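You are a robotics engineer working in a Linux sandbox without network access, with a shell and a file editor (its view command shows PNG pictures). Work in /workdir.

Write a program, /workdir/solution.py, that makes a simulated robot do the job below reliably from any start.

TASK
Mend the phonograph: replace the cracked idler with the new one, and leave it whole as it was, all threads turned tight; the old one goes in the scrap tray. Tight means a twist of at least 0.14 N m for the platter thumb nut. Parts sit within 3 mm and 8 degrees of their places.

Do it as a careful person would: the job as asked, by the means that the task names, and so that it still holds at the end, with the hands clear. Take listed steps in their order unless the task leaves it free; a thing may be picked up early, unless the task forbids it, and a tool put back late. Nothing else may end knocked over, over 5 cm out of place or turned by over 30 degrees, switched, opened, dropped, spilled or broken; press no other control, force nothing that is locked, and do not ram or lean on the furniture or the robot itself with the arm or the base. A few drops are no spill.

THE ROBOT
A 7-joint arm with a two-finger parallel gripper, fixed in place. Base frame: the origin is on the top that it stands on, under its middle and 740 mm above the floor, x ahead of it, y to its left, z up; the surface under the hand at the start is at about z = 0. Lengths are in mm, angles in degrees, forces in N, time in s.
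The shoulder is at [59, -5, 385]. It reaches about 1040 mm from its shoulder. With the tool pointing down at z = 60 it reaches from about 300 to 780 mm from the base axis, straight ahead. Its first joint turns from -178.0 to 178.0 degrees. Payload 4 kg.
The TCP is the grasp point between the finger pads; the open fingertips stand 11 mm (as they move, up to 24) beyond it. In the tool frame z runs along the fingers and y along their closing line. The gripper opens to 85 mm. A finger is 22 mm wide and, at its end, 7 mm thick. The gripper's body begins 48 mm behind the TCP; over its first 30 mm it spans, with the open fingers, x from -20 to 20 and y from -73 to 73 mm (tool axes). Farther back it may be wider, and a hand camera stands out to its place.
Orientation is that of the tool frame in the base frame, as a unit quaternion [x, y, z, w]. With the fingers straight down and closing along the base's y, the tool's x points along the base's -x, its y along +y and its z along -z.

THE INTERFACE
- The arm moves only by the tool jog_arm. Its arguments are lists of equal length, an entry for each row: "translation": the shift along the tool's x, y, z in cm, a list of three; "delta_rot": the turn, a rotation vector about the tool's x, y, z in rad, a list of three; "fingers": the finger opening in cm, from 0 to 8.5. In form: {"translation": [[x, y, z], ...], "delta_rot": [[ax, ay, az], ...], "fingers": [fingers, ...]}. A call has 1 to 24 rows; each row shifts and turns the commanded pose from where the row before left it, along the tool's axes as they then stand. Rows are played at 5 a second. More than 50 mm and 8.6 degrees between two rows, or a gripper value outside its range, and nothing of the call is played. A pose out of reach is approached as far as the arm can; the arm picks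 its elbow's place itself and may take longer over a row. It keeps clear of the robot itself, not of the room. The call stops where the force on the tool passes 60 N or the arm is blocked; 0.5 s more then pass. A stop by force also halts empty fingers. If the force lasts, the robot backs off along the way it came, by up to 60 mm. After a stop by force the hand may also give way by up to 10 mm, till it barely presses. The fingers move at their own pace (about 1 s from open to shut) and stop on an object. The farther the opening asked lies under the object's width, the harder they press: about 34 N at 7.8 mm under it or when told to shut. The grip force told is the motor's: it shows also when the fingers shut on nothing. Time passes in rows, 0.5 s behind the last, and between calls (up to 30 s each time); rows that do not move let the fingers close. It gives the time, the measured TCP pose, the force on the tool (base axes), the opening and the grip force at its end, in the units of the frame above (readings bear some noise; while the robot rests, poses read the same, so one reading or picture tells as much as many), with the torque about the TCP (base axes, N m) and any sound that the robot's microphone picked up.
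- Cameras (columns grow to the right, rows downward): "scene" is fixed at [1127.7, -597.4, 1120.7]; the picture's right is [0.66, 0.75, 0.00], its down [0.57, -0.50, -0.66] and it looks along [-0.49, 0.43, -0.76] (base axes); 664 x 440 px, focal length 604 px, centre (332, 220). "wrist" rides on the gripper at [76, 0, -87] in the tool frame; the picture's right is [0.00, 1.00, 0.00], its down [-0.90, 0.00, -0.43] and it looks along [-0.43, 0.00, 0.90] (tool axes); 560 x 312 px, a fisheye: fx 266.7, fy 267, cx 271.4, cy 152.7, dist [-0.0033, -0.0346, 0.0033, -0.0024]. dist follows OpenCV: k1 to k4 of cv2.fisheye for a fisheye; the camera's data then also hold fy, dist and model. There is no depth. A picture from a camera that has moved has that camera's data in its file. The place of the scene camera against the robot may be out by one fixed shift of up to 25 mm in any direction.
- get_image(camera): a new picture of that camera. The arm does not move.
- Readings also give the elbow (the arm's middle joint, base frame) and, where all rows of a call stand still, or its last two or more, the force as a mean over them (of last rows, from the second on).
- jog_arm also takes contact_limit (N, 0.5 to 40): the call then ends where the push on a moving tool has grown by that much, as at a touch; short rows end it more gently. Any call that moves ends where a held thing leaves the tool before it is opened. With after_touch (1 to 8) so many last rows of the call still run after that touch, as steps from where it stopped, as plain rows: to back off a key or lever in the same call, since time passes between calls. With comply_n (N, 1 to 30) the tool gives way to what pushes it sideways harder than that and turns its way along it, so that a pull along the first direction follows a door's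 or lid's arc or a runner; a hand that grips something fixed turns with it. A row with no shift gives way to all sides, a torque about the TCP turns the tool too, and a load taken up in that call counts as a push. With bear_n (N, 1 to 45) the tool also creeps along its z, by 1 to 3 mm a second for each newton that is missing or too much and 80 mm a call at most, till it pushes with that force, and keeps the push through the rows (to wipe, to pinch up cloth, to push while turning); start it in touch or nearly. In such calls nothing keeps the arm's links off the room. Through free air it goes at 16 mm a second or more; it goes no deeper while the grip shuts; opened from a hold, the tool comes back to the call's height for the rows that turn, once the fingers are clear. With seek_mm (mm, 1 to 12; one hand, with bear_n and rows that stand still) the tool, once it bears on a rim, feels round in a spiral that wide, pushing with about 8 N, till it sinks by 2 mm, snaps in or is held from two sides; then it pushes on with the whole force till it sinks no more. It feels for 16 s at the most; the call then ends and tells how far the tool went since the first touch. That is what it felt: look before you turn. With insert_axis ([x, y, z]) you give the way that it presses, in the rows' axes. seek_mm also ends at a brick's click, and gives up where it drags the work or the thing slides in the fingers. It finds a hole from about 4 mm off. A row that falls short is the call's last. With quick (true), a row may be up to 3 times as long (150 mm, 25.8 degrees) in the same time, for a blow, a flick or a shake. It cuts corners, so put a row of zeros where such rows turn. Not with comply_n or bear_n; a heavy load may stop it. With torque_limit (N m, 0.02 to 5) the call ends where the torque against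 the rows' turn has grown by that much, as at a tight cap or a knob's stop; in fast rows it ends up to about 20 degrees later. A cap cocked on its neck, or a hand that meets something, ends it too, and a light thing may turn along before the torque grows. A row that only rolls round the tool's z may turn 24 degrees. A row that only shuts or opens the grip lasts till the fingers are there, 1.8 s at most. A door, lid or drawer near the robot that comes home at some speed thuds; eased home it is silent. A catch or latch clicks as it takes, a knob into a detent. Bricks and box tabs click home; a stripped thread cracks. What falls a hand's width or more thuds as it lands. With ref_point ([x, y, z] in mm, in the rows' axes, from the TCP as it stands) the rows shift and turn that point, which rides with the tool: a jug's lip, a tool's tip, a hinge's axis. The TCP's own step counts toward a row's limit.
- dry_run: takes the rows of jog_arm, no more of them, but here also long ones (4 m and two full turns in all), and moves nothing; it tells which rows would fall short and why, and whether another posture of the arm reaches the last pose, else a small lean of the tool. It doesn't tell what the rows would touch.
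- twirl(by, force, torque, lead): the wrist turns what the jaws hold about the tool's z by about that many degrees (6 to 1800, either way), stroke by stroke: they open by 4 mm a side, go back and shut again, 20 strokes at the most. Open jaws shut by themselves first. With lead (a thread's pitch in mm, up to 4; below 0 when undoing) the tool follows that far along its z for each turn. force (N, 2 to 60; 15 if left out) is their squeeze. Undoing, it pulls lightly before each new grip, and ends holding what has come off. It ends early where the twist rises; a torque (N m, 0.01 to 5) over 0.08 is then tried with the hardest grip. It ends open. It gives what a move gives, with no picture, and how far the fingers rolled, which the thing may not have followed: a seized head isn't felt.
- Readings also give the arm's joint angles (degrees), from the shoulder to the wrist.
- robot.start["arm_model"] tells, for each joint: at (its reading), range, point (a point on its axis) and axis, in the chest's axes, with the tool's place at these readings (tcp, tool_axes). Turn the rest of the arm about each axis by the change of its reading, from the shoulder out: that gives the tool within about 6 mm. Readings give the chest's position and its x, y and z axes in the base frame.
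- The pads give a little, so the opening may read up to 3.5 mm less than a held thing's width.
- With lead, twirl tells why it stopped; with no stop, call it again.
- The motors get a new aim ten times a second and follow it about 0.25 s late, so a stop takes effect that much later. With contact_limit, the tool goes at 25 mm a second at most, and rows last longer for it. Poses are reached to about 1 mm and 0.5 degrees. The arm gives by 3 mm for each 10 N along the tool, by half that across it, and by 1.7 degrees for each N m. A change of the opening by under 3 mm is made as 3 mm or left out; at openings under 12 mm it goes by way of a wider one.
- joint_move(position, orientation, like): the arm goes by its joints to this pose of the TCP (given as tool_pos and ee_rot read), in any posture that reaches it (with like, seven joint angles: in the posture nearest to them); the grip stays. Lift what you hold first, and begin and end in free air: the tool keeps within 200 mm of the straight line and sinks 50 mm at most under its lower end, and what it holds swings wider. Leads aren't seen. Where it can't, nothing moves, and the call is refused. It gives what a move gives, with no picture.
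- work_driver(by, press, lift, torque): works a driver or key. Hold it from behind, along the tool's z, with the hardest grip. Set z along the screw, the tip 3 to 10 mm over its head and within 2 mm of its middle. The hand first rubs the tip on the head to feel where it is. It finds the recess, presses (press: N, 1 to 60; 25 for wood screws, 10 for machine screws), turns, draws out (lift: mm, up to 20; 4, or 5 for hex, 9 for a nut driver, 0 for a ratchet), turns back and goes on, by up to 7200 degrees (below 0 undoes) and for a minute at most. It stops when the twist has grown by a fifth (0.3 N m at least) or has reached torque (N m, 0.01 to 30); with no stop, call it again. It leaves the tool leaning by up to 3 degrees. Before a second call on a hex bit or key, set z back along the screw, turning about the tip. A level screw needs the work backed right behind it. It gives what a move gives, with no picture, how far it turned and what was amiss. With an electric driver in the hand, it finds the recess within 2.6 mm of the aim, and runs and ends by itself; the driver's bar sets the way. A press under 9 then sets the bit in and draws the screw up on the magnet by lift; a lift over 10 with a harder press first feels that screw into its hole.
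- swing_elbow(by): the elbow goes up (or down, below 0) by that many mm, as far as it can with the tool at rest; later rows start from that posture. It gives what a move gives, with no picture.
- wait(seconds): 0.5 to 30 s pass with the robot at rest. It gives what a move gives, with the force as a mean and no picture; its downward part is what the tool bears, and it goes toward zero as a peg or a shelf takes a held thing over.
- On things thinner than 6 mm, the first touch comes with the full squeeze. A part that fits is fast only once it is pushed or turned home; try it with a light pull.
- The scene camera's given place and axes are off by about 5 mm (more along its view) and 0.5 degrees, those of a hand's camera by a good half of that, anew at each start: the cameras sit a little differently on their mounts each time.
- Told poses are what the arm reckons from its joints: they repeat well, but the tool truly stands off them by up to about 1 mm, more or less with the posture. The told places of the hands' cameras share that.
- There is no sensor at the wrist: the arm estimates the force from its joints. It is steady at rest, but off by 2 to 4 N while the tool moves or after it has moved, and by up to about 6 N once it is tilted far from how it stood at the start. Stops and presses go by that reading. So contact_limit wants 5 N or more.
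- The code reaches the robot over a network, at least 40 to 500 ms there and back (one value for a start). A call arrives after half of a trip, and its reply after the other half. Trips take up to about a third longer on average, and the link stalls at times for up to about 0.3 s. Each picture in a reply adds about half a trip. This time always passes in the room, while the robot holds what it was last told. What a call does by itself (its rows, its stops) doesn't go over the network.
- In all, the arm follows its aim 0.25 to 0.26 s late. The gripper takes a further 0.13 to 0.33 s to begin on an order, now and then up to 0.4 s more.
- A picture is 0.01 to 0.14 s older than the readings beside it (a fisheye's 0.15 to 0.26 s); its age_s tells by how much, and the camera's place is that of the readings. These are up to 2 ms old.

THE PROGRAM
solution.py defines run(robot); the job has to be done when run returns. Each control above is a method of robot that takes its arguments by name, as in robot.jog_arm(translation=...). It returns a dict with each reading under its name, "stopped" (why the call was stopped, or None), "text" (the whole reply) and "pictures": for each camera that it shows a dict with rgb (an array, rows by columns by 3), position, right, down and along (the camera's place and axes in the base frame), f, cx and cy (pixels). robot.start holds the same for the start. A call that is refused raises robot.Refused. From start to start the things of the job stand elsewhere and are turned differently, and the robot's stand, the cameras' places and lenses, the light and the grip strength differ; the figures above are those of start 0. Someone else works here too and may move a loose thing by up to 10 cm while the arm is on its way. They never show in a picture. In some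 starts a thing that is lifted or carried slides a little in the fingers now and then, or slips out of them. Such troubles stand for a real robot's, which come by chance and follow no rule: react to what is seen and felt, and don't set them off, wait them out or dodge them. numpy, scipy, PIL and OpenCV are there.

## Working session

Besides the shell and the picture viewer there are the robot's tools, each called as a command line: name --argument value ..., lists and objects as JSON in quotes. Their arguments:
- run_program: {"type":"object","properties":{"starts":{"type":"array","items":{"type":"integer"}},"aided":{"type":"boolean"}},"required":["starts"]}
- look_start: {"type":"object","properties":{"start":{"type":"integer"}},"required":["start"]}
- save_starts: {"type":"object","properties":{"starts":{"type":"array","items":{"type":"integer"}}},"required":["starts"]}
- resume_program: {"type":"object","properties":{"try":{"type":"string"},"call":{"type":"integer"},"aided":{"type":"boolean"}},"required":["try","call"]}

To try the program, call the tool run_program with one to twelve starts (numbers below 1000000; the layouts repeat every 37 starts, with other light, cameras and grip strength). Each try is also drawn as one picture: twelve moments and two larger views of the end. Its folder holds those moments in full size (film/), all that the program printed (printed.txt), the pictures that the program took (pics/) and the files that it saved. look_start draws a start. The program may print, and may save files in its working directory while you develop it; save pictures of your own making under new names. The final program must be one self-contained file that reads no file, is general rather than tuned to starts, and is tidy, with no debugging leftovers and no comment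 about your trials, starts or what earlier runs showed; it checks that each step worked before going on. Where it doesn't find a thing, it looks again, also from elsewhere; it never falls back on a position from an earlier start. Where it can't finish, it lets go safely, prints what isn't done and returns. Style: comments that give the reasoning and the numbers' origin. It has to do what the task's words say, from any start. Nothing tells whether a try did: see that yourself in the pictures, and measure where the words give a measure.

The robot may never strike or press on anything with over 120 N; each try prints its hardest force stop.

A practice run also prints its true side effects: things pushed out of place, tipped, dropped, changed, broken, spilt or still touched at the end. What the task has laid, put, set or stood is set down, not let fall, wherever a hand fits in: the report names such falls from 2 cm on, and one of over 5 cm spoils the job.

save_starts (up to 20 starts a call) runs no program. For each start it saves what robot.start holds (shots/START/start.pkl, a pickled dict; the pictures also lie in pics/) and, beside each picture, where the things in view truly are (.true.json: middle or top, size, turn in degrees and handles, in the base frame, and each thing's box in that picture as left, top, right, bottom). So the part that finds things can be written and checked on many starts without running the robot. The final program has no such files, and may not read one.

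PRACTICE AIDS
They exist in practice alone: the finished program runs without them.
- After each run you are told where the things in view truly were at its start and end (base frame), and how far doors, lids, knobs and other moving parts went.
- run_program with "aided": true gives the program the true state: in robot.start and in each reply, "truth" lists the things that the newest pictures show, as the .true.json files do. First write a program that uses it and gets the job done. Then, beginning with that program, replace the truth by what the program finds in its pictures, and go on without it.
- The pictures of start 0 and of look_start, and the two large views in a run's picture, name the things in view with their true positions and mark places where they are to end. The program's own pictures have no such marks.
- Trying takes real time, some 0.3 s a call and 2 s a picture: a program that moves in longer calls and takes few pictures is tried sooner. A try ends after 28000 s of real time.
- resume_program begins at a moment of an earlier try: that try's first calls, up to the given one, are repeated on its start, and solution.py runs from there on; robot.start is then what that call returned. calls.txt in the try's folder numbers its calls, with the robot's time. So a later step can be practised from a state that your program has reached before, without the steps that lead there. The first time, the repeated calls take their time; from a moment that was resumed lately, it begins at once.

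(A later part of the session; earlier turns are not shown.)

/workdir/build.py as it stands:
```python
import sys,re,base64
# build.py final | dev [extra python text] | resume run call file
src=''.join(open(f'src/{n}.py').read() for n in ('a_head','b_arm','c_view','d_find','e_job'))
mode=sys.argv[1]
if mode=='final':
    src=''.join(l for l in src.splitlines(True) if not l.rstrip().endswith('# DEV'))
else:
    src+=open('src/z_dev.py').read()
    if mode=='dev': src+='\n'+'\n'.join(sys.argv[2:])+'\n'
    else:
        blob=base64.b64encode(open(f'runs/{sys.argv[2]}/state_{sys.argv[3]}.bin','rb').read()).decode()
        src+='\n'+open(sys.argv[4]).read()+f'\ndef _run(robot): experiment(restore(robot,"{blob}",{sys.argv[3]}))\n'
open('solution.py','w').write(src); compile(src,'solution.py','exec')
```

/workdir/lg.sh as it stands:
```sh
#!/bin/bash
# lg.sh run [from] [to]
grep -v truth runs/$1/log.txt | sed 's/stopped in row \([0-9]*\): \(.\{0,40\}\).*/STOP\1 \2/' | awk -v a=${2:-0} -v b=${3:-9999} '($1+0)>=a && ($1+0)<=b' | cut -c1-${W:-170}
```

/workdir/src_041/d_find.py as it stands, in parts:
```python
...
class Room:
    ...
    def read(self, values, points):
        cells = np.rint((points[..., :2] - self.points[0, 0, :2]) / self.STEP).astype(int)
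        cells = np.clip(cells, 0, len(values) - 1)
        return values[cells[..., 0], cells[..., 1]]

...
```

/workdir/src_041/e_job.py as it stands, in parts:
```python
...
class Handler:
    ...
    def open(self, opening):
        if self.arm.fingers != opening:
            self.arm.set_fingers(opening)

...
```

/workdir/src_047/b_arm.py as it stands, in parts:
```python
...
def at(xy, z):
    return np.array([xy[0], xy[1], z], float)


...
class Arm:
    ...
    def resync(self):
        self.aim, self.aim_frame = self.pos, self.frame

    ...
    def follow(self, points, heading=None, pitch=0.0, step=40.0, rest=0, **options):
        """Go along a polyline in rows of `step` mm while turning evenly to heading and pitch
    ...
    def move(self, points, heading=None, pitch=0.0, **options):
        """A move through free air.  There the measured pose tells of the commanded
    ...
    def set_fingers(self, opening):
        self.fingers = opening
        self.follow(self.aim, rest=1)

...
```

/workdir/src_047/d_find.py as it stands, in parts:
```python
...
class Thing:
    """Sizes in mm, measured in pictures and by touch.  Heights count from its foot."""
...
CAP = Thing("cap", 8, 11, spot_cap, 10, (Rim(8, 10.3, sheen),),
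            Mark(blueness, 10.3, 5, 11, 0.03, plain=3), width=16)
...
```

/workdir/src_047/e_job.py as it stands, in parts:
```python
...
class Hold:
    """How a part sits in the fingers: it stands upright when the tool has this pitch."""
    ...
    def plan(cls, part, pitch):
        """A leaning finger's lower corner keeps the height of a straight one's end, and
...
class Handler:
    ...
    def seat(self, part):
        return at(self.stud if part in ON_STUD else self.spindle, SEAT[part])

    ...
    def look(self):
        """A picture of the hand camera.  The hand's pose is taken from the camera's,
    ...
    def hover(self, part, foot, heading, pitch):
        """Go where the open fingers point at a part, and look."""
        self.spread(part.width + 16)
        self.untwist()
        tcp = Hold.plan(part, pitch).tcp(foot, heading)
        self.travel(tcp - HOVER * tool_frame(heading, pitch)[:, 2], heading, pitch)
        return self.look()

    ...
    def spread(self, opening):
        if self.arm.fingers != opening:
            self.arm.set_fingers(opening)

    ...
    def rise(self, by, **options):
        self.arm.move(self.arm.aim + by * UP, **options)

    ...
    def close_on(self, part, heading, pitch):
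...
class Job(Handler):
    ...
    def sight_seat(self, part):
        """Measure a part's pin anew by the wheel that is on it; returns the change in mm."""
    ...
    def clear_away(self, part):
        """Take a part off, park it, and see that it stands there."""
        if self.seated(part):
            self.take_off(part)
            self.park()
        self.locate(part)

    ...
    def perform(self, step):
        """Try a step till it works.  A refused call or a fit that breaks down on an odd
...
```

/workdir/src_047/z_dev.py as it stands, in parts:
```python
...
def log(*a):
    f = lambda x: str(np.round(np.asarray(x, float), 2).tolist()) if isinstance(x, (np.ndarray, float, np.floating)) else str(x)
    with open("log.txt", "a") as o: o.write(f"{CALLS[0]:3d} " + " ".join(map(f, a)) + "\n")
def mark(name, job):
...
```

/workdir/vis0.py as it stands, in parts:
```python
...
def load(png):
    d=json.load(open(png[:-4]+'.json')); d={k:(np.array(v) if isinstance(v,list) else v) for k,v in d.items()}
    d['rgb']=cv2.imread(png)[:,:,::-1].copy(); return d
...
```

```bash
cd /workdir && python - <<'E'
import sys,re,glob,numpy as np,os
rows=[]
for d in sorted(glob.glob('runs/0[2-4]*_start*')):
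    if not os.path.exists(d+'/log.txt'): continue
    L=open(d+'/log.txt').read().splitlines()
    seq=[];cur=[]
    for l in L:
        m=re.match(r'\s*(\d+) strain \[(.*?)\] \[(.*?)\]',l)
        if m: cur.append((int(m[1]),eval(m[2]),eval(m[3])))
        elif cur and 'truth' not in l and 'HEARD' not in l and 'STOPPED' not in l: seq.append(cur);cur=[]
    for c in seq:
        p=c[0][1]; r=np.hypot(p[0]-59,p[1]); f=np.array([x[2][2] for x in c])
        rows.append((r,d[5:],len(c),f))
pull=[x for x in rows if x[3][:3].sum()<0]; push=[x for x in rows if x[3][:3].sum()>=0]
print(len(pull),len(push))
print('pull peaks',np.sort([round(-x[3].min()) for x in pull]))
print('push peaks',np.sort([round(x[3].max()) for x in push]))
for x in sorted(pull,key=lambda x:-x[0])[:30]: print('r=%d'%x[0],x[1],x[2],' '.join('%d'%v for v in x[3][:20]))
E
```

```text
104 69
pull peaks [ 4  5  6  6  7  8  8  9  9  9  9 10 10 10 10 10 10 10 10 10 11 11 11 11
 11 11 11 11 11 11 11 11 11 11 12 12 12 12 12 12 12 12 12 12 12 12 12 12
 12 12 12 12 12 12 12 12 13 13 13 13 13 13 14 14 14 14 14 14 14 14 14 14
 15 15 15 16 16 16 16 17 17 17 17 18 18 18 18 18 18 19 19 19 19 19 20 20
 20 20 20 20 20 20 20 22]
push peaks [ 4  8 10 12 13 13 14 14 14 15 15 15 15 16 16 16 16 16 17 17 17 17 18 18
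 18 18 19 19 19 19 19 20 20 20 20 20 20 20 21 21 21 21 21 21 22 22 23 23
 23 23 23 24 24 24 24 25 25 25 25 26 26 26 27 27 27 28 28 28 49]
r=732 031_start10 18 -1 -5 -7 -7 -7 -8 -9 -9 -9 -9 -10 -10 -10 -10 -10 -11 -12 0
r=731 049_start84 30 -1 -4 -8 -9 -8 -8 -8 -9 -8 -10 -10 -10 -11 -10 -10 -13 -11 -11 -12 -13
r=730 027_start10 30 -1 -4 -7 -9 -9 -9 -10 -10 -10 -10 -10 -10 -9 -9 -10 -10 -9 -9 -10 -4
r=730 029_start47 15 -1 -5 -7 -9 -9 -9 -8 -10 -8 -10 -11 -9 -10 -11 6
r=463 043_start1 6 -4 -7 -12 -14 -16 -1
r=462 029_start38 7 -1 -6 -9 -12 -18 -18 1
r=462 027_start1 4 -6 -9 -14 0
r=416 043_start12 4 -1 -6 -10 2
r=416 036_start12 4 -3 -9 -11 -1
r=402 041_start59 8 -1 -2 -7 -9 -13 -14 -17 -18
r=402 025_start22 4 -2 -8 -12 0
r=380 041_start60 3 -2 -8 1
r=375 027_start24 4 0 -6 -10 1
r=374 041_start61 4 -6 -9 -15 0
r=369 043_start14 4 -5 -10 -12 -2
r=368 036_start14 3 -4 -10 0
r=366 027_start13 8 -2 -7 -9 -13 -16 -20 -20 -20
r=366 035_start13 7 0 -7 -10 -16 -17 -18 -20
r=366 034_start13 7 -4 -8 -14 -18 -18 -20 -20
r=366 043_start13 7 -3 -6 -12 -16 -18 -19 -18
r=366 022_start13 7 -1 -7 -11 -17 -18 -19 -20
r=364 029_start44 4 -5 -8 -15 -2
r=364 035_start7 7 -4 -6 -11 -13 -19 -20 -20
r=363 025_start7 7 -1 -5 -11 -14 -18 -19 -19
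r=363 022_start7 6 -5 -8 -14 -17 -18 -19
r=355 027_start17 5 -3 -7 -13 -18 0
r=355 040_start17 6 0 -6 -9 -16 -17 1
r=355 041_start54 4 -3 -9 -12 0
r=352 027_start33 4 -2 -9 -12 -1
r=352 035_start33 4 -2 -8 -11 0
```

```bash
cd /workdir && ls runs/049_start84 | grep state; sed -n 108,124p runs/049_start84/calls.txt; cat > exp.py <<'E'
def experiment(job):
    arm=job.arm
    log("model", job.robot.start.get("arm_model"), arm.hand_length, arm.spans)
    h=job.stances[CAP][0]
    job.sight_seat(CAP); job.places[CAP]=job.seat(CAP)
    job.close_on(CAP,*job.stances[CAP])
    for k in range(5):
        arm.follow(arm.aim+[0,0,2.0]); r=job.robot.wait(seconds=2)
        log("pull", r["tool_pos"], r["wrist_force"], r["moment"], r["joint angles"])
    r=job.robot.wait(seconds=8); log("pull", r["tool_pos"], r["wrist_force"], r["moment"], r["joint angles"])
    arm.follow(arm.aim-[0,0,10.0]); log("back", arm.pos, arm.force)
    arm.follow(arm.aim, rest=10, bear_n=25, insert_axis=arm.frame[2].tolist())
    log("bear", arm.pos, arm.force, arm.reply["text"])
E
python build.py resume 049_start84 121 exp.py
```

```text
state_0.bin
state_102.bin
state_116.bin
state_121.bin
state_157.bin
state_159.bin
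state_163.bin
state_166.bin
state_169.bin
state_172.bin
state_175.bin
state_178.bin
state_35.bin
108 239.3 s get_image
109 242.8 s jog_arm
110 248.5 s jog_arm
111 249.4 s jog_arm
112 252.7 s jog_arm
113 254.3 s jog_arm
114 255.4 s jog_arm
115 256.8 s jog_arm
116 256.9 s get_image
117 260.2 s jog_arm
118 262.5 s jog_arm
119 262.6 s get_image
120 266.1 s jog_arm
121 266.3 s get_image
122 268.1 s jog_arm
123 271.2 s jog_arm
124 271.4 s get_image
```

resume_program --try "049_start84" --call 121 --aided true

```text
start 84: the program ran to its end; ended at 307 s after 19 calls; force stops 0; side effects: ph keeper is still touched; picture: runs/050_start84/film.png
truly, at the start (base frame, mm): phonograph deck middle [712.0, -11.0, 61.0], turned 138.0 degrees; new idler middle [341.0, 183.0, 6.0], turned -93.0 degrees; phonograph platter middle [734.0, -31.0, 87.0], turned 138.0 degrees; platter thumb nut middle [734.0, -31.0, 120.0], turned 138.0 degrees; scrap tray top [403.0, 21.0, 4.0], turned 2.0 degrees; phonograph leaflet middle [477.0, -316.0, 133.0], turned -176.0 degrees; scrap tray middle [403.0, 21.0, 11.0], turned 2.0 degrees
truly, at the end (base frame, mm): phonograph deck middle [703.0, -9.0, 61.0], turned 138.0 degrees; new idler middle [341.0, 183.0, 6.0], turned -93.0 degrees; phonograph platter middle [526.0, -116.0, 24.0], turned 127.0 degrees; idler cap middle [782.0, -17.0, 81.0], turned 138.0 degrees; platter thumb nut middle [531.0, 102.0, 9.0], turned -176.0 degrees; cracked idler middle [782.0, -17.0, 69.0], turned 138.0 degrees; scrap tray top [403.0, 21.0, 4.0], turned 2.0 degrees; scrap tray middle [403.0, 21.0, 11.0], turned 2.0 degrees; phonograph leaflet middle [477.0, -316.0, 133.0], turned -176.0 degrees
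```

```bash
cd /workdir && W=1500 ./lg.sh 050_start84; python - <<'E'
import pickle,glob,numpy as np
f=sorted(glob.glob('shots/*/start.pkl'))[0]; s=pickle.load(open(f,'rb')); print(s['arm_model'])
E
```

```text
121 model {'at': [15.25, 33.29, 50.67, 85.78, -26.3, 73.36, -141.64], 'range': [[-175.0, 175.0], [-126.0, 126.0], [-175.0, 175.0], [2.0, 145.0], [-175.0, 175.0], [-117.0, 117.0], [-175.0, 175.0]], 'point': [[60.0, 0.0, -128.3], [61.4, -5.2, 0.0], [174.5, 19.0, 175.9], [288.8, 54.4, 349.1], [448.4, -64.5, 286.9], [528.1, -127.4, 256.6], [528.4, -127.3, 89.2]], 'axis': [[0.0, 0.0, 1.0], [-0.2631, 0.9648, 0.0], [-0.5295, -0.1444, -0.836], [0.4571, 0.7816, -0.4245], [-0.7517, 0.5946, 0.2855], [0.6204, 0.7843, 0.0002], [-0.0009, 0.0005, 1.0]], 'slides': [False, False, False, False, False, False, False], 'tcp': [528.5, -127.4, -52.9], 'tool_axes': [[-1.0, -0.0002, -0.0009], [-0.0002, 1.0, -0.0005], [0.0009, -0.0005, -1.0]]} 309.5 [254.21, 722.09]
124 measure cracked idler [790.45, -18.3, 63.0] 1.0 last [790.44, -18.01, 63.0] tcp [785.9, -19.3, 157.5] [-6.4, 72.4, -20.0, 28.2, 17.9, 77.4, 19.9]
126 grip cap [789.5, -18.8, 102.9] 15.9 [1.1, 0.9, 1.0] 36.6
129 pull [789.6, -18.8, 102.9] [1.1, 1.4, -2.1] [-0.42, 0.25, 0.05] [-6.2, 76.7, -19.3, 28.5, 18.0, 72.9, 20.4]
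131 pull [789.6, -19.0, 103.4] [0.9, 1.3, -6.2] [-0.43, 0.26, 0.07] [-6.2, 76.7, -19.3, 28.4, 18.0, 73.0, 20.4]
133 pull [789.7, -18.8, 103.9] [3.9, 1.4, -8.9] [-0.39, 0.26, 0.09] [-6.2, 76.7, -19.3, 28.2, 17.9, 73.2, 20.5]
135 pull [789.4, -18.9, 104.3] [3.1, 1.1, -8.8] [-0.49, 0.18, 0.16] [-6.2, 76.6, -19.3, 28.4, 18.0, 73.1, 20.4]
137 pull [789.2, -19.0, 104.5] [5.2, 1.0, -9.8] [-0.48, 0.12, 0.15] [-6.2, 76.5, -19.3, 28.6, 18.0, 73.0, 20.4]
138 pull [788.5, -19.3, 105.0] [2.9, 0.4, -10.0] [-0.46, 0.17, 0.13] [-6.4, 76.3, -19.4, 29.1, 17.9, 72.7, 20.3]
139 back [788.5, -19.3, 105.0] [-4.8, 0.4, -0.9]
140 STOPPED jog_arm STOP11 the arm was blocked; the commanded pose 
140 bear [780.5, -18.0, 105.7] [0.7, -0.1, -4.0] time_s: 306.7
tool_pos: [780.5, -18.0, 105.7]
ee_rot: [0.98, 0.199, 0.016, -0.011]
wrist_force: [0.7, -0.1, -4.0]
mean force: [8.85, -0.57, -11.94]
moment: [-0.09, 0.66, 0.13]
grip_width: 15.9
grip_force: 37.0
joint angles: [-5.9, 76.8, -18.7, 27.6, 17.2, 75.5, 20.5]
elbow: [466.0, -48.1, 483.1]
joints allow a turn about the tool's z of: [200.0, -160.0]
chest position: [0.0, -0.1, 384.9]
chest axes: [[1.0, 0.0, -0.0001], [0.0, 1.0, 0.0], [0.0001, 0.0, 1.0]]
stops so far: 1
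STOP11 the arm was blocked; the commanded pose 
{'at': [-15.91, 27.45, 28.85, 77.65, -13.15, 78.18, -135.3], 'range': [[-175.0, 175.0], [-126.0, 126.0], [-175.0, 175.0], [2.0, 145.0], [-175.0, 175.0], [-117.0, 117.0], [-175.0, 175.0]], 'point': [[60.0, 0.0, -128.3], [58.5, -5.2, 0.0], [150.1, -37.9, 186.7], [247.5, -59.9, 372.0], [396.7, -198.7, 327.9], [470.5, -271.5, 306.2], [470.6, -271.4, 138.8]], 'axis': [[0.0, 0.0, 1.0], [0.2741, 0.9617, 0.0], [-0.4434, 0.1264, -0.8874], [0.6519, 0.7249, -0.2225], [-0.6957, 0.6885, 0.2047], [0.7034, 0.7108, 0.0002], [-0.0002, -0.0001, 1.0]], 'slides': [False, False, False, False, False, False, False], 'tcp': [470.7, -271.4, -3.3], 'tool_axes': [[-1.0, 0.0, -0.0002], [0.0, 1.0, 0.0001], [0.0002, 0.0001, -1.0]]}
```

```bash
cd /workdir && cat > exp.py <<'E'
def experiment(job):
    arm=job.arm
    h=job.stances[CAP][0]
    for pitch in (12,20,28,35):
        job.stances[CAP]=(h,pitch)
        job.sight_seat(CAP); job.places[CAP]=job.seat(CAP)
        job.close_on(CAP,*job.stances[CAP]); z=arm.pos[2]; a=arm.aim
        for k in range(9):
            arm.follow(arm.aim+[0,0,1.5])
            log("pull", pitch, arm.pos, arm.force, arm.reply["joint angles"], arm.width)
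            if arm.pos[2]>z+3: break
        if arm.pos[2]>z+3: break
        arm.follow(a); job.hold=None; job.spread(32); job.rise(50)
    job.look()
E
python build.py resume 049_start84 121 exp.py
```

```text
(no output)
```

resume_program --try "049_start84" --call 121 --aided true

```text
start 84: the program ran to its end; ended at 336 s after 64 calls; force stops 0; side effects: ph keeper is still touched; picture: runs/051_start84/film.png
truly, at the start (base frame, mm): phonograph deck middle [712.0, -11.0, 61.0], turned 138.0 degrees; new idler middle [341.0, 183.0, 6.0], turned -93.0 degrees; phonograph platter middle [734.0, -31.0, 87.0], turned 138.0 degrees; platter thumb nut middle [734.0, -31.0, 120.0], turned 138.0 degrees; scrap tray top [403.0, 21.0, 4.0], turned 2.0 degrees; phonograph leaflet middle [477.0, -316.0, 133.0], turned -176.0 degrees; scrap tray middle [403.0, 21.0, 11.0], turned 2.0 degrees
truly, at the end (base frame, mm): phonograph deck middle [709.0, -10.0, 61.0], turned 138.0 degrees; new idler middle [341.0, 183.0, 6.0], turned -93.0 degrees; phonograph platter middle [526.0, -116.0, 24.0], turned 127.0 degrees; idler cap middle [787.0, -18.0, 88.0], turned 138.0 degrees; platter thumb nut middle [531.0, 102.0, 9.0], turned -176.0 degrees; cracked idler middle [788.0, -18.0, 69.0], turned 138.0 degrees; scrap tray top [403.0, 21.0, 4.0], turned 2.0 degrees; scrap tray middle [403.0, 21.0, 11.0], turned 2.0 degrees; phonograph leaflet middle [477.0, -316.0, 133.0], turned -176.0 degrees
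```

```bash
cd /workdir && W=200 ./lg.sh 051_start84
```

```text
124 measure cracked idler [790.67, -18.04, 63.0] 0.97 last [790.44, -18.01, 63.0] tcp [777.5, -23.6, 156.8] [-13.1, 64.4, -24.8, 50.3, 19.9, 57.9, 17.7]
126 grip cap [787.9, -19.6, 103.7] 15.9 [0.2, -0.1, 1.1] 37.0
128 pull 12 [788.0, -19.6, 103.7] [0.8, 0.1, -0.5] [-11.9, 69.8, -23.6, 48.0, 20.3, 54.6, 17.8] 15.9
129 pull 12 [788.0, -19.6, 103.7] [2.2, 0.3, -3.9] [-11.9, 69.8, -23.6, 48.0, 20.3, 54.6, 17.8] 15.9
130 pull 12 [787.9, -19.7, 103.7] [2.6, 0.2, -4.8] [-11.8, 69.8, -23.6, 48.1, 20.3, 54.5, 17.7] 15.9
131 pull 12 [787.9, -19.7, 103.8] [4.0, 0.2, -7.7] [-11.8, 69.7, -23.5, 48.1, 20.3, 54.5, 17.7] 15.9
132 pull 12 [787.8, -19.7, 103.8] [5.4, 0.2, -9.3] [-11.9, 69.7, -23.6, 48.1, 20.3, 54.5, 17.9] 15.9
133 pull 12 [787.8, -19.7, 103.9] [6.8, 0.1, -11.7] [-11.9, 69.8, -23.6, 48.0, 20.3, 54.6, 17.9] 15.9
134 pull 12 [787.7, -19.7, 104.0] [7.8, 0.0, -12.8] [-11.9, 69.7, -23.6, 48.0, 20.2, 54.6, 17.9] 15.9
135 pull 12 [787.5, -19.9, 103.9] [9.0, -0.1, -13.2] [-11.9, 69.7, -23.6, 48.0, 20.2, 54.6, 17.9] 15.9
136 pull 12 [787.1, -20.0, 104.0] [9.5, 0.3, -13.7] [-11.9, 69.7, -23.6, 48.0, 20.2, 54.7, 17.9] 15.9
141 measure cracked idler [790.1, -18.14, 63.0] 1.0 last [790.67, -18.04, 63.0] tcp [768.6, -27.3, 155.8] [-18.7, 59.9, -27.6, 65.6, 21.0, 41.3, 16.9]
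143 grip cap [786.1, -20.0, 104.5] 15.9 [2.3, -0.5, 1.6] 37.3
145 pull 20 [786.1, -20.0, 104.5] [3.7, -0.6, 0.0] [-16.5, 65.9, -25.9, 61.7, 21.6, 38.6, 17.0] 15.9
146 pull 20 [786.1, -20.0, 104.5] [5.4, -0.6, -2.7] [-16.5, 65.9, -25.8, 61.7, 21.6, 38.7, 16.9] 15.9
147 pull 20 [786.0, -20.0, 104.5] [5.9, -0.6, -3.9] [-16.5, 65.9, -25.8, 61.7, 21.6, 38.7, 17.0] 15.9
148 pull 20 [786.0, -20.1, 104.6] [6.8, -0.7, -5.2] [-16.5, 65.9, -25.8, 61.7, 21.6, 38.8, 16.9] 15.9
149 pull 20 [786.0, -20.1, 104.6] [8.3, -0.6, -7.9] [-16.4, 65.8, -25.8, 61.7, 21.6, 38.8, 16.9] 15.9
150 pull 20 [785.9, -20.1, 104.7] [8.8, -0.6, -9.0] [-16.4, 65.8, -25.7, 61.7, 21.6, 38.7, 16.8] 15.9
151 pull 20 [785.8, -20.0, 104.7] [10.4, -0.6, -12.0] [-16.5, 65.8, -25.9, 61.6, 21.5, 38.8, 17.0] 15.9
152 pull 20 [785.7, -20.0, 104.8] [10.1, 0.0, -12.7] [-16.6, 65.9, -26.0, 61.5, 21.5, 39.1, 17.2] 15.9
153 pull 20 [784.4, -20.0, 105.0] [8.4, -0.2, -16.5] [-16.5, 65.9, -26.0, 61.5, 21.4, 39.4, 17.2] 15.9
158 measure cracked idler [788.71, -17.46, 63.0] 0.99 last [790.1, -18.14, 63.0] tcp [758.5, -30.9, 152.5] [-24.0, 57.5, -29.1, 77.9, 19.9, 25.3, 18.7]
160 grip cap [781.8, -20.8, 103.6] 15.9 [-0.3, 2.0, 0.3] 36.8
162 pull 28 [781.8, -20.7, 103.5] [1.5, 1.2, -1.4] [-20.8, 63.9, -27.1, 72.8, 20.5, 23.4, 18.6] 15.9
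163 pull 28 [781.8, -20.7, 103.6] [3.2, 1.2, -4.1] [-20.8, 63.8, -27.0, 72.7, 20.5, 23.4, 18.6] 15.9
164 pull 28 [781.8, -20.8, 103.6] [3.9, 1.3, -5.3] [-20.8, 63.8, -27.0, 72.7, 20.5, 23.4, 18.5] 15.9
165 pull 28 [781.8, -20.8, 103.7] [5.3, 1.3, -8.1] [-20.6, 63.7, -26.8, 72.8, 20.5, 23.4, 18.4] 15.9
166 pull 28 [781.7, -20.8, 103.7] [6.3, 1.3, -9.6] [-20.8, 63.8, -27.0, 72.7, 20.5, 23.5, 18.5] 15.9
167 pull 28 [781.8, -20.8, 103.8] [6.0, 2.0, -10.1] [-20.8, 63.8, -27.1, 72.6, 20.5, 23.8, 18.6] 15.9
168 pull 28 [781.4, -20.8, 104.0] [8.7, 1.4, -13.3] [-20.7, 63.8, -27.0, 72.6, 20.4, 23.7, 18.5] 15.9
169 pull 28 [781.2, -20.9, 104.0] [9.0, 2.1, -14.4] [-20.8, 63.8, -27.2, 72.5, 20.4, 24.0, 18.7] 15.9
170 pull 28 [780.9, -20.7, 104.0] [8.8, 1.6, -16.6] [-20.8, 63.8, -27.1, 72.3, 20.4, 24.4, 18.7] 15.9
175 measure cracked idler [788.19, -17.49, 63.0] 0.99 last [788.71, -17.46, 63.0] tcp [750.7, -33.0, 148.8] [-28.7, 57.5, -31.5, 86.0, 19.8, 13.0, 22.0]
177 grip cap [780.6, -20.8, 103.8] 15.9 [0.8, 0.5, 1.5] 37.1
179 pull 35 [780.6, -20.8, 103.8] [1.5, 0.4, -0.1] [-24.7, 64.0, -29.3, 79.5, 20.2, 12.2, 21.9] 15.9
180 pull 35 [780.6, -20.8, 103.9] [2.5, 0.5, -4.2] [-24.6, 63.9, -29.2, 79.5, 20.1, 12.3, 21.8] 15.9
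181 pull 35 [780.6, -20.8, 103.9] [2.2, 0.3, -8.1] [-24.5, 63.9, -29.0, 79.4, 20.1, 12.3, 21.7] 15.9
182 pull 35 [780.7, -20.8, 104.0] [2.4, -0.2, -11.8] [-24.4, 63.8, -29.0, 79.3, 20.1, 12.5, 21.7] 15.9
183 pull 35 [780.7, -20.8, 104.0] [2.8, -0.6, -13.6] [-24.5, 63.9, -29.1, 79.3, 20.0, 12.6, 21.7] 15.9
184 HEARD jog_arm heard: pop
184 pull 35 [779.5, -21.5, 111.0] [-0.9, 3.2, -0.4] [-24.9, 63.2, -29.5, 79.9, 20.0, 12.6, 21.9] 15.9
```

```bash
cd /workdir && cat > exp.py <<'E'
def experiment(job):
    arm=job.arm
    h=job.stances[CAP][0]
    job.stances[CAP]=(h,35)
    job.perform(lambda: job.clear_away(CAP))
    job.perform(job.scrap_old_idler)
    job.hover(CAP, job.seat(CAP), h, 4)
    mark("bare", job)
E
python build.py resume 049_start84 121 exp.py
```

```text
(no output)
```

resume_program --try "049_start84" --call 121 --aided true

```text
start 84: the program ran to its end; ended at 337 s after 39 calls; force stops 0; side effects: none; picture: runs/052_start84/film.png
truly, at the start (base frame, mm): phonograph deck middle [712.0, -11.0, 61.0], turned 138.0 degrees; new idler middle [341.0, 183.0, 6.0], turned -93.0 degrees; phonograph platter middle [734.0, -31.0, 87.0], turned 138.0 degrees; platter thumb nut middle [734.0, -31.0, 120.0], turned 138.0 degrees; scrap tray top [403.0, 21.0, 4.0], turned 2.0 degrees; phonograph leaflet middle [477.0, -316.0, 133.0], turned -176.0 degrees; scrap tray middle [403.0, 21.0, 11.0], turned 2.0 degrees
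truly, at the end (base frame, mm): phonograph deck middle [712.0, -11.0, 61.0], turned 138.0 degrees; new idler middle [341.0, 183.0, 6.0], turned -93.0 degrees; phonograph platter middle [526.0, -116.0, 24.0], turned 127.0 degrees; idler cap middle [880.0, 101.0, 6.0], turned 136.0 degrees; platter thumb nut middle [531.0, 102.0, 9.0], turned -176.0 degrees; cracked idler middle [403.0, 21.0, 10.0], turned 89.0 degrees; scrap tray top [403.0, 21.0, 4.0], turned 2.0 degrees; scrap tray middle [403.0, 21.0, 11.0], turned 2.0 degrees; phonograph leaflet middle [477.0, -316.0, 133.0], turned -176.0 degrees
```

```bash
cd /workdir && W=200 ./lg.sh 052_start84; ls runs/052_start84 | grep state; tail -3 runs/052_start84/calls.txt;  cut -c1-150 runs/052_start84/trace.txt | sed -n 10,30p
```

```text
124 measure cracked idler [790.94, -18.12, 63.0] 0.98 last [790.44, -18.01, 63.0] tcp [752.3, -34.2, 148.5] [-29.6, 58.2, -33.4, 86.0, 27.3, 13.2, 15.5]
126 grip cap [781.9, -22.1, 103.5] 15.9 [-0.5, 2.0, 0.0] 36.8
128 strain [781.8, -22.0, 103.4] [-0.4, 2.3, -1.7] 15.9
129 strain [781.8, -22.0, 103.5] [0.3, 2.5, -6.2] 15.9
130 strain [781.8, -22.0, 103.6] [0.1, 2.3, -9.6] 15.9
131 strain [781.7, -22.0, 103.8] [0.9, 1.9, -13.4] 15.9
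132 strain [781.8, -22.0, 103.9] [-0.7, 0.6, -14.2] 15.9
133 strain [781.7, -22.3, 104.0] [-0.1, 0.5, -15.4] 15.9
134 HEARD jog_arm heard: pop
134 strain [780.8, -22.3, 110.8] [2.3, 3.6, -0.1] 15.9
137 lower cap [880.99, 100.23, 0.22] [-0.6, 2.1, 1.9] 15.9 STOP13 the force on the tool changed by as much
141 measure cap [880.17, 101.11, 0.0] 1.0 last [880.99, 100.23, 0.0] tcp [857.0, 97.7, 81.1] [2.3, 76.8, -17.8, 35.9, 21.4, 49.5, -8.0]
144 measure cracked idler [790.27, -18.59, 63.0] 1.0 last [790.94, -18.12, 63.0] tcp [786.7, -19.6, 142.2] [-6.8, 73.7, -21.7, 28.5, 19.8, 76.2, 19.7]
146 grip cracked idler [789.2, -18.6, 88.0] 43.5 [-0.7, 0.1, 0.4] 36.5
151 best scrap tray 0.87 [402.0, 21.9, 0.0]
153 lower cracked idler [402.18, 21.63, 4.99] [-0.1, 0.6, 0.2] 43.5 STOP13 the force on the tool changed by as much
157 best scrap tray 0.93 [401.0, 23.07, 0.0]
157 best cracked idler 0.98 [402.0, 22.57, 4.0]
160 == bare t= 337.1
state_160.bin
158 333.0 s jog_arm
159 337.1 s jog_arm
160 337.3 s get_image
133 jog_arm t=282.3 p=[781.7, -22.3, 104.0] j=[-25.4, 64.5, -31.1, 79.0, 27.5, 13.3, 15.4] e=[399.0, -168.0, 569.0] f=[-0.1, 0.5, -15.4] m=[-0.61, -0.
134 jog_arm t=283.9 p=[780.8, -22.3, 110.8] j=[-25.8, 63.8, -31.4, 79.8, 27.4, 12.8, 15.5] e=[395.9, -169.0, 573.0] f=[2.3, 3.6, -0.1] m=[-0.46, 0.52,
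135 jog_arm t=286.0 p=[782.2, -22.6, 126.4] j=[-26.1, 62.5, -32.2, 79.5, 27.0, 14.6, 15.6] e=[391.2, -169.2, 582.2] f=[0.9, 3.3, -2.3] m=[-0.34, 0.08,
136 jog_arm t=291.5 p=[870.3, 97.0, 53.8] j=[-7.5, 76.3, -26.3, 55.2, 27.0, 19.7, 7.0] e=[464.0, -59.0, 487.0] f=[-1.7, 0.3, 0.0] m=[-0.09, -0.1, -0.0
137 jog_arm t=295.1 p=[871.8, 96.5, 28.7] j=[-7.2, 79.0, -25.9, 53.9, 27.1, 18.0, 7.6] e=[468.0, -58.0, 468.1] f=[-0.6, 2.1, 1.9] m=[-0.36, 0.17, -0.1
138 jog_arm t=296.6 p=[870.5, 97.0, 28.8] j=[-7.2, 78.8, -25.8, 54.3, 27.1, 17.8, 7.4] e=[468.2, -58.0, 469.0] f=[1.7, 1.6, 0.9] m=[-0.24, 0.37, -0.01
139 jog_arm t=297.6 p=[870.4, 96.3, 83.4] j=[-7.8, 73.3, -26.5, 56.4, 26.1, 21.3, 7.2] e=[458.1, -59.8, 507.9] f=[-0.6, 1.6, -1.4] m=[-0.25, -0.08, -0
140 jog_arm t=299.5 p=[857.0, 97.7, 81.1] j=[2.3, 76.8, -17.8, 35.9, 21.4, 49.5, -8.0] e=[469.1, 11.1, 483.1] f=[0.5, 1.6, 0.6] m=[-0.3, 0.13, -0.1] w
142 jog_arm t=301.4 p=[856.9, 97.6, 80.8] j=[2.3, 76.8, -17.8, 36.0, 21.4, 49.5, -7.9] e=[469.1, 11.1, 483.1] f=[0.4, 1.6, 0.6] m=[-0.28, 0.1, -0.12] 
143 jog_arm t=304.4 p=[786.7, -19.6, 142.2] j=[-6.8, 73.7, -21.7, 28.5, 19.8, 76.2, 19.7] e=[460.1, -52.9, 505.0] f=[-0.1, 0.5, 0.3] m=[-0.22, 0.2, -0
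145 jog_arm t=307.4 p=[789.1, -18.6, 87.6] j=[-6.6, 77.9, -20.9, 29.0, 19.8, 71.5, 19.6] e=[466.9, -52.9, 476.0] f=[-1.4, -0.3, 0.4] m=[-0.07, -0.1, -
146 jog_arm t=309.6 p=[789.2, -18.6, 88.0] j=[-6.6, 77.8, -20.9, 29.1, 19.8, 71.4, 19.6] e=[466.9, -52.9, 476.0] f=[-0.7, 0.1, 0.4] m=[-0.1, 0.01, -0.
148 jog_arm t=311.9 p=[788.9, -18.9, 120.1] j=[-6.5, 75.5, -20.9, 28.3, 19.4, 74.4, 19.8] e=[463.0, -52.0, 492.0] f=[-0.4, 1.0, -0.5] m=[-0.15, 0.11, 
149 jog_arm t=317.6 p=[511.7, -35.0, 130.3] j=[-14.4, 42.0, -14.3, 105.8, 16.9, 32.9, -18.2] e=[330.0, -75.0, 698.1] f=[0.1, 0.9, 0.0] m=[-0.23, 0.03,
150 jog_arm t=321.4 p=[372.1, 37.3, 74.1] j=[5.4, 42.2, -1.4, 132.2, 8.8, 5.3, -41.1] e=[342.0, 21.0, 696.1] f=[0.0, 0.3, -1.0] m=[-0.07, 0.03, 0.08] 
152 jog_arm t=323.7 p=[402.8, 21.3, 56.7] j=[1.9, 45.9, -1.9, 126.8, 9.9, 7.2, -38.9] e=[362.1, 4.0, 678.0] f=[-0.8, 0.4, -0.2] m=[-0.21, 0.11, 0.18] 
153 jog_arm t=326.9 p=[402.7, 21.3, 30.0] j=[2.7, 50.4, -0.8, 126.3, 9.7, 3.1, -38.9] e=[384.1, 10.0, 653.0] f=[-0.1, 0.6, 0.2] m=[-0.24, 0.07, 0.13] 
154 jog_arm t=328.4 p=[402.8, 21.3, 30.0] j=[2.7, 50.4, -0.8, 126.3, 9.7, 3.1, -38.9] e=[384.1, 10.0, 653.0] f=[0.3, 1.0, -0.3] m=[-0.26, 0.1, 0.14] w
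155 jog_arm t=329.6 p=[402.8, 21.5, 85.1] j=[1.1, 41.2, -2.9, 126.8, 9.0, 11.9, -38.2] e=[336.9, 0.0, 702.1] f=[-0.2, 2.4, -1.6] m=[-0.4, 0.15, 0.12] 
156 jog_arm t=331.0 p=[403.3, 21.6, 135.4] j=[-0.6, 33.2, -5.2, 125.7, 7.7, 21.1, -37.0] e=[290.0, -8.0, 737.0] f=[2.0, 0.7, -0.1] m=[-0.02, 0.46, 0.0
158 jog_arm t=333.0 p=[403.2, 21.7, 135.2] j=[-0.6, 33.2, -5.2, 125.7, 7.7, 21.1, -37.0] e=[290.0, -8.0, 737.0] f=[2.0, 0.8, 0.0] m=[-0.03, 0.48, 0.07
```

```bash
cd /workdir && cat > exp.py <<'E'
def experiment(job):
    arm=job.arm
    h=job.stances[CAP][0]
    STUD=Thing("stud",3,20,None,0,width=5,tips=5)
    def test(pitch, swing, hh=h):
        tcp=Hold.plan(STUD,pitch).tcp(at(job.stud,63),hh)
        job.spread(24)
        arm.move(tcp+[0,0,45],hh,pitch,rest=1)
        if swing:
            try:
                arm.reply=job.robot.swing_elbow(by=swing); arm.resync()
            except Exception as e: log("swing",e)
        arm.move(tcp,hh,pitch,step=10,rest=1)
        arm.set_fingers(0); arm.resync(); a=arm.aim; rest=arm.force; z=arm.pos[2]; F=[]
        aside=np.zeros(2)
        for k in range(12):
            load=arm.force-rest
            shift=np.clip(0.25*load[:2],-2,2)
            arm.follow(arm.aim+at(shift,2.0)); F.append(arm.force-rest)
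            if arm.pos[2]>z+3: break
        F=np.array(F)
        log("test",pitch,swing,round(hh),"dz",arm.pos[2]-z,"w",arm.width,"j",arm.reply["joint angles"],"elbow",arm.reply["elbow"])
        log("   fz",np.round(F[:,2]),"fx",np.round(F[:,0]),"fy",np.round(F[:,1]))
        arm.follow(at(a,arm.pos[2])); job.spread(24); arm.resync(); job.rise(45)
    for pitch,swing in ((4,0),(20,0),(28,0),(35,0),(28,-80),(28,-80),(28,-80),(20,0),(12,0),(35,0)):
        test(pitch,swing)
    job.look()
E
python build.py resume 052_start84 160 exp.py
```

```text
(no output)
```

resume_program --try "052_start84" --call 160 --aided true

```text
start 84: the program ran to its end; ended at 528 s after 180 calls; force stops 0; side effects: none; picture: runs/053_start84/film.png
truly, at the start (base frame, mm): phonograph deck middle [712.0, -11.0, 61.0], turned 138.0 degrees; new idler middle [341.0, 183.0, 6.0], turned -93.0 degrees; phonograph platter middle [734.0, -31.0, 87.0], turned 138.0 degrees; platter thumb nut middle [734.0, -31.0, 120.0], turned 138.0 degrees; scrap tray top [403.0, 21.0, 4.0], turned 2.0 degrees; phonograph leaflet middle [477.0, -316.0, 133.0], turned -176.0 degrees; scrap tray middle [403.0, 21.0, 11.0], turned 2.0 degrees
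truly, at the end (base frame, mm): phonograph deck middle [713.0, -11.0, 61.0], turned 138.0 degrees; new idler middle [341.0, 183.0, 6.0], turned -93.0 degrees; phonograph platter middle [526.0, -116.0, 24.0], turned 127.0 degrees; idler cap middle [880.0, 101.0, 6.0], turned 136.0 degrees; platter thumb nut middle [531.0, 102.0, 9.0], turned -176.0 degrees; cracked idler middle [403.0, 21.0, 10.0], turned 89.0 degrees; scrap tray top [403.0, 21.0, 4.0], turned 2.0 degrees; scrap tray middle [403.0, 21.0, 11.0], turned 2.0 degrees; phonograph leaflet middle [477.0, -316.0, 133.0], turned -176.0 degrees
```

```bash
cd /workdir && W=300 ./lg.sh 053_start84
```

```text
176 test 4 0 23 dz 0.1 w 6.0 j [-5.4, 79.5, -18.4, 23.4, 17.0, 76.1, 21.6] elbow [471.1, -44.1, 463.9]
176    fz [-4.0, -8.0, -10.0, -10.0, -11.0, -10.0, -11.0, -11.0, -10.0, -10.0, -10.0, -11.0] fx [2.0, 4.0, 1.0, 2.0, 3.0, 3.0, 4.0, 4.0, 2.0, 2.0, 3.0, 4.0] fy [-0.0, -0.0, -1.0, -1.0, -0.0, -1.0, -0.0, -1.0, -0.0, 0.0, 0.0, -0.0]
194 test 20 0 23 dz -0.2 w 6.0 j [-17.5, 68.7, -29.9, 58.2, 26.1, 42.3, 15.0] elbow [431.1, -123.0, 539.9]
194    fz [-3.0, -8.0, -11.0, -13.0, -13.0, -14.0, -13.0, -13.0, -13.0, -14.0, -14.0, -13.0] fx [2.0, 1.0, -1.0, 3.0, 2.0, 4.0, 2.0, 3.0, 4.0, 4.0, 4.0, 3.0] fy [-0.0, 1.0, 0.0, -1.0, -1.0, -2.0, -2.0, -1.0, -1.0, -2.0, -1.0, -1.0]
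212 test 28 0 23 dz 0.1 w 6.0 j [-21.7, 66.7, -30.7, 69.1, 25.7, 27.2, 15.8] elbow [415.0, -148.0, 554.0]
212    fz [-4.0, -8.0, -12.0, -16.0, -15.0, -17.0, -17.0, -17.0, -15.0, -16.0, -15.0, -15.0] fx [1.0, -0.0, -1.0, 3.0, 1.0, 3.0, 3.0, 4.0, 5.0, 4.0, 3.0, 2.0] fy [0.0, -1.0, -1.0, -1.0, -1.0, -1.0, -1.0, -1.0, 0.0, 0.0, -1.0, -1.0]
230 test 35 0 23 dz 0.4 w 6.0 j [-26.5, 67.0, -34.2, 76.6, 32.0, 15.8, 13.0] elbow [402.0, -177.9, 552.0]
230    fz [-4.0, -7.0, -10.0, -11.0, -16.0, -16.0, -17.0, -17.0, -17.0, -17.0, -18.0, -15.0] fx [1.0, 2.0, 3.0, 3.0, 2.0, -1.0, 3.0, 3.0, 4.0, 2.0, 4.0, 2.0] fy [0.0, 0.0, 1.0, 0.0, -1.0, -2.0, -2.0, -4.0, -2.0, -4.0, -4.0, -0.0]
249 test 28 -80 23 dz 3.0 w 6.0 j [-31.4, 76.7, -59.7, 69.5, 68.7, 40.7, -9.0] elbow [404.1, -220.0, 487.0]
249    fz [-3.0, -7.0, -12.0, -14.0, -17.0, -18.0, -20.0, -18.0, -19.0, -17.0, -18.0, -18.0] fx [-2.0, 1.0, 2.0, 1.0, 2.0, 4.0, 0.0, 3.0, 3.0, 1.0, 2.0, 3.0] fy [-1.0, 0.0, 0.0, -0.0, 0.0, 1.0, 1.0, 2.0, 1.0, 1.0, -1.0, -1.0]
268 test 28 -80 23 dz 3.4 w 6.0 j [-35.1, 87.8, -81.6, 69.1, 89.7, 56.3, -12.6] elbow [398.0, -250.1, 407.2]
268    fz [-3.0, -6.0, -7.0, -9.0, -13.0, -15.0, -18.0, -17.0, -18.0, -19.0, -18.0, -18.0] fx [-0.0, 4.0, 2.0, 1.0, 2.0, 3.0, -0.0, -1.0, 1.0, 2.0, 2.0, 2.0] fy [-0.0, 1.0, 1.0, 0.0, 0.0, 1.0, -1.0, -1.0, -0.0, -1.0, -2.0, -2.0]
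287 test 28 -80 23 dz 1.6 w 6.0 j [-34.6, 98.8, -101.4, 68.9, 106.0, 70.4, -10.3] elbow [396.2, -246.9, 326.8]
287    fz [-2.0, -4.0, -7.0, -10.0, -14.0, -17.0, -16.0, -17.0, -18.0, -17.0, -17.0, -18.0] fx [1.0, 0.0, 1.0, 2.0, 0.0, -1.0, 1.0, 2.0, 2.0, 3.0, 2.0, 2.0] fy [0.0, -0.0, 0.0, 0.0, -1.0, -2.0, -2.0, -2.0, -3.0, -3.0, -4.0, -4.0]
305 test 20 0 23 dz 0.1 w 6.0 j [-28.4, 95.7, -100.6, 57.9, 101.3, 76.9, -5.7] elbow [423.2, -211.0, 350.2]
305    fz [-2.0, -7.0, -11.0, -13.0, -13.0, -14.0, -15.0, -15.0, -15.0, -16.0, -13.0, -14.0] fx [-1.0, 1.0, 2.0, 3.0, 1.0, 3.0, 2.0, 3.0, 4.0, 4.0, 1.0, 3.0] fy [1.0, 0.0, 0.0, 1.0, 1.0, 0.0, -2.0, -4.0, -4.0, -3.0, -2.0, -2.0]
323 test 12 0 23 dz 0.1 w 6.0 j [-21.0, 92.8, -98.6, 43.6, 97.0, 83.2, 0.5] elbow [448.0, -163.0, 371.0]
323    fz [-4.0, -8.0, -11.0, -12.0, -12.0, -11.0, -12.0, -13.0, -11.0, -10.0, -11.0, -11.0] fx [1.0, 1.0, 3.0, 2.0, 3.0, 2.0, 4.0, 5.0, 4.0, 1.0, 3.0, 4.0] fy [0.0, 1.0, 1.0, -1.0, -2.0, -1.0, -2.0, -2.0, -2.0, -1.0, -1.0, 0.0]
336 test 35 0 23 dz 3.1 w 6.0 j [-39.5, 101.1, -99.5, 77.3, 111.0, 63.0, -14.6] elbow [370.9, -273.0, 310.0]
336    fz [-4.0, -9.0, -13.0, -17.0, -18.0, -23.0, -20.0] fx [0.0, 0.0, -0.0, 1.0, 0.0, 0.0, -1.0] fy [0.0, 0.0, -0.0, -1.0, -1.0, -2.0, -2.0]
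```

```bash
cd /workdir; head -c 300 solution.py; echo; for r in 027_start13 035_start7 041_start59 022_start7; do echo $r; n=$(grep -n "grip cap" runs/$r/log.txt | head -1 | cut -d: -f2 | awk '{print $1}'); W=120 ./lg.sh $r $n $((n+14)); done; echo; for d in runs/0[2-4]*_start*; do [ -f $d/log.txt ] && grep -q "grip cap" $d/log.txt && ! grep -q "heard: pop" $d/log.txt && echo -n "nopop:${d#runs/} "; done
```

```text
"""Replace the cracked idler of a phonograph.

The thumb nut, the platter and the idler's cap come off in turn and are parked on the table.
The cracked idler goes in the scrap tray.  The new one, the cap, the platter and the nut go on,
and the nut is turned tight.

First the hand camera is calibrate
027_start13
167 grip cap [420.3, -63.6, 102.0] 16.0 [1.2, -0.9, 0.3] 40.7
169 strain [420.3, -63.6, 102.0] [1.7, -1.0, -2.3] 16.0
170 strain [420.3, -63.6, 102.0] [2.9, -1.1, -7.3] 16.0
171 strain [420.3, -63.6, 102.0] [3.3, -1.1, -9.7] 16.0
172 strain [420.3, -63.5, 102.0] [2.2, -1.6, -13.7] 16.0
173 strain [419.7, -62.4, 101.8] [2.2, -0.5, -16.8] 16.0
174 strain [419.6, -61.6, 102.9] [3.0, 2.0, -20.1] 16.0
175 strain [419.5, -61.3, 104.2] [3.5, 2.8, -20.5] 16.0
176 strain [419.7, -60.4, 105.5] [3.8, 3.3, -20.5] 16.0
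177 HEARD jog_arm heard: pop
179 lower cap [439.11, -194.8, -0.2] [0.9, 1.5, 2.2] 16.0 STOP12 the force on the tool changed by as much
035_start7
158 grip cap [397.8, -133.7, 101.8] 16.0 [1.9, 1.6, 0.7] 32.9
160 strain [397.8, -133.7, 101.8] [2.8, 1.4, -4.2] 16.0
161 strain [397.8, -133.7, 101.8] [3.4, 1.1, -6.7] 16.0
162 strain [397.8, -133.7, 101.8] [4.5, 0.8, -11.6] 16.0
163 strain [397.8, -133.4, 101.8] [4.0, -0.8, -13.7] 16.0
164 strain [396.1, -132.5, 101.6] [2.1, 0.9, -19.1] 16.0
165 strain [398.0, -132.9, 104.5] [2.7, 3.2, -20.4] 16.0
166 strain [398.3, -132.7, 105.7] [2.7, 3.3, -20.4] 16.0
167 HEARD jog_arm heard: pop
170 lower cap [649.55, -156.98, -0.2] [1.1, -0.4, 1.5] 16.0 STOP12 the force on the tool changed by as much
041_start59
126 grip cap [455.2, -71.7, 102.4] 16.0 [1.3, 0.5, 1.6] 42.0
128 strain [455.1, -71.7, 102.4] [2.9, 0.0, -1.1] 16.0
129 strain [455.2, -71.7, 102.4] [2.3, 0.3, -2.9] 16.0
130 strain [455.2, -71.7, 102.4] [3.4, 0.1, -7.4] 16.0
131 strain [455.2, -71.7, 102.5] [4.0, 0.1, -9.7] 16.0
132 strain [454.2, -71.3, 102.6] [3.7, 0.2, -13.0] 16.0
133 strain [453.7, -71.0, 102.6] [3.4, 0.5, -14.5] 16.0
134 strain [454.2, -70.3, 105.1] [1.6, 1.7, -17.7] 16.0
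135 strain [455.6, -70.1, 106.9] [1.5, 2.2, -18.6] 16.0
136 HEARD jog_arm heard: pop
138 lower cap [620.32, -129.0, 0.2] [-0.7, -0.8, 3.7] 16.0 STOP12 the force on the tool changed by as much
022_start7
130 grip cap [397.8, -132.3, 101.5] 16.0 [-2.3, 1.2, 1.3] 32.6
132 strain [397.8, -132.3, 101.5] [-0.5, 0.7, -5.0] 16.0
133 strain [397.8, -132.3, 101.5] [-1.6, 2.3, -8.0] 16.0
134 strain [397.8, -132.4, 101.5] [-1.8, 3.0, -14.0] 16.0
135 strain [398.7, -133.0, 101.7] [-1.8, -0.6, -17.6] 16.0
136 strain [398.5, -132.3, 103.3] [-0.5, 0.9, -18.8] 16.0
137 strain [399.1, -132.0, 105.2] [-0.2, 2.5, -19.8] 16.0
138 HEARD jog_arm heard: pop
140 lower cap [655.68, -175.53, -0.5] [0.3, 0.6, 1.4] 16.0 STOP13 the force on the tool changed by as much
144 measure cap [656.49, -175.85, 0.0] 0.93 last [655.68, -175.53, 0.0] tcp [655.4, -175.2, 81.5] [-33.8, 69.2, -41.5, 6
144 == scrap the cracked idler t= 286.5

nopop:021_start10 nopop:044_start34 
```

```bash
cd /workdir && cp final_047.py solution.py && for d in runs/04[0-3]_start* runs/03[5-6]_start*; do [ -f $d/log.txt ] && echo -n "${d#runs/}:$(grep -h ' grip ' $d/log.txt | awk '{print $NF}' | sort -n | sed -n '1p' ) "; done
```

```text
040_start17:41.1 040_start20:38.9 040_start24: 040_start25:39.1 040_start26:38.7 040_start27:37.0 040_start29:33.8 040_start31:34.2 040_start32:35.6 040_start34:33.9 040_start35:31.8 040_start36:37.4 041_start52:36.6 041_start53:29.0 041_start54:29.4 041_start55:32.0 041_start56:32.5 041_start57:29.0 041_start59:40.2 041_start60:38.1 041_start61:38.9 041_start69:40.5 042_start58:34.5 042_start62:32.8 042_start63:32.4 042_start64:35.7 042_start65:31.2 042_start66:42.9 042_start67:34.5 042_start68:36.6 042_start70:32.6 042_start71:38.2 042_start72:33.0 042_start73:33.1 043_start1:39.3 043_start12:37.0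 043_start13:39.4 043_start14:40.8 043_start21:39.6 043_start26:38.6 043_start3:28.7 043_start30:37.3 043_start34:33.9 043_start4:25.7 043_start6:32.0 043_start9:33.8 035_start13:39.9 035_start21:39.1 035_start28:33.7 035_start30:38.1 035_start33:38.3 035_start7:32.2 036_start12:37.6 036_start14:40.8 036_start15:29.4 036_start16:40.0 036_start18:38.5 036_start19:35.0 036_start22: 036_start23:33.9 
```

```bash
cd /workdir && grep "==" runs/041_start59/log.txt | sed -n 4,6p; ls runs/041_start59 | grep state | tr '\n' ' '; cat > exp.py <<'E'
def experiment(job):
    arm=job.arm
    job.sight_seat(CAP); job.places[CAP]=job.seat(CAP)
    job.close_on(CAP,*job.stances[CAP]); z=arm.pos[2]; rest=arm.force
    for k in range(24):
        arm.follow(arm.aim+[0,0,1.5])
        log("pull", arm.pos, arm.force-rest, arm.reply["moment"], arm.width)
        popped="heard: pop" in arm.reply["text"]
        if k in (4,7,9,11,14,18) or popped:
            r=job.robot.get_image(camera="scene"); log("T",[ (x["name"],x.get("centre"),x.get("tilt")) for x in r.get("truth",[]) if "deck" in x["name"] or "cap" in x["name"] or "crack" in x["name"]])
        if popped: break
E
n=$(grep "== take off the cap" runs/041_start59/log.txt | awk '{print $1}'); echo $n; python build.py resume 041_start59 $n exp.py
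```

```text
116 == find the cracked idler t= 245.5
121 == take off the cap t= 255.1
142 == scrap the cracked idler t= 285.5
state_0.bin state_102.bin state_116.bin state_121.bin state_142.bin state_158.bin state_168.bin state_174.bin state_182.bin state_203.bin state_213.bin state_222.bin state_233.bin state_240.bin state_35.bin 121
```

resume_program --try "041_start59" --call 121 --aided true

```text
start 59: the program ran to its end; ended at 277 s after 24 calls; force stops 0; side effects: ph keeper is still touched; picture: runs/054_start59/film.png
truly, at the start (base frame, mm): phonograph deck middle [487.0, 1.0, 61.0], turned 30.0 degrees; new idler middle [708.0, -86.0, 6.0], turned -33.0 degrees; phonograph platter middle [461.0, -14.0, 87.0], turned 30.0 degrees; platter thumb nut middle [461.0, -14.0, 120.0], turned 30.0 degrees; scrap tray top [860.0, -100.0, 4.0], turned -12.0 degrees
truly, at the end (base frame, mm): phonograph deck middle [484.0, 1.0, 61.0], turned 29.0 degrees; new idler middle [708.0, -86.0, 6.0], turned -33.0 degrees; phonograph platter middle [296.0, 250.0, 24.0], turned 169.0 degrees; idler cap middle [454.0, -71.0, 99.0], turned 28.0 degrees; platter thumb nut middle [710.0, 53.0, 9.0], turned -22.0 degrees; cracked idler middle [452.0, -71.0, 69.0], turned 29.0 degrees; scrap tray top [860.0, -100.0, 4.0], turned -12.0 degrees; phonograph leaflet middle [654.0, 304.0, 133.0], turned 3.0 degrees; scrap tray middle [860.0, -100.0, 11.0], turned -12.0 degrees
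```

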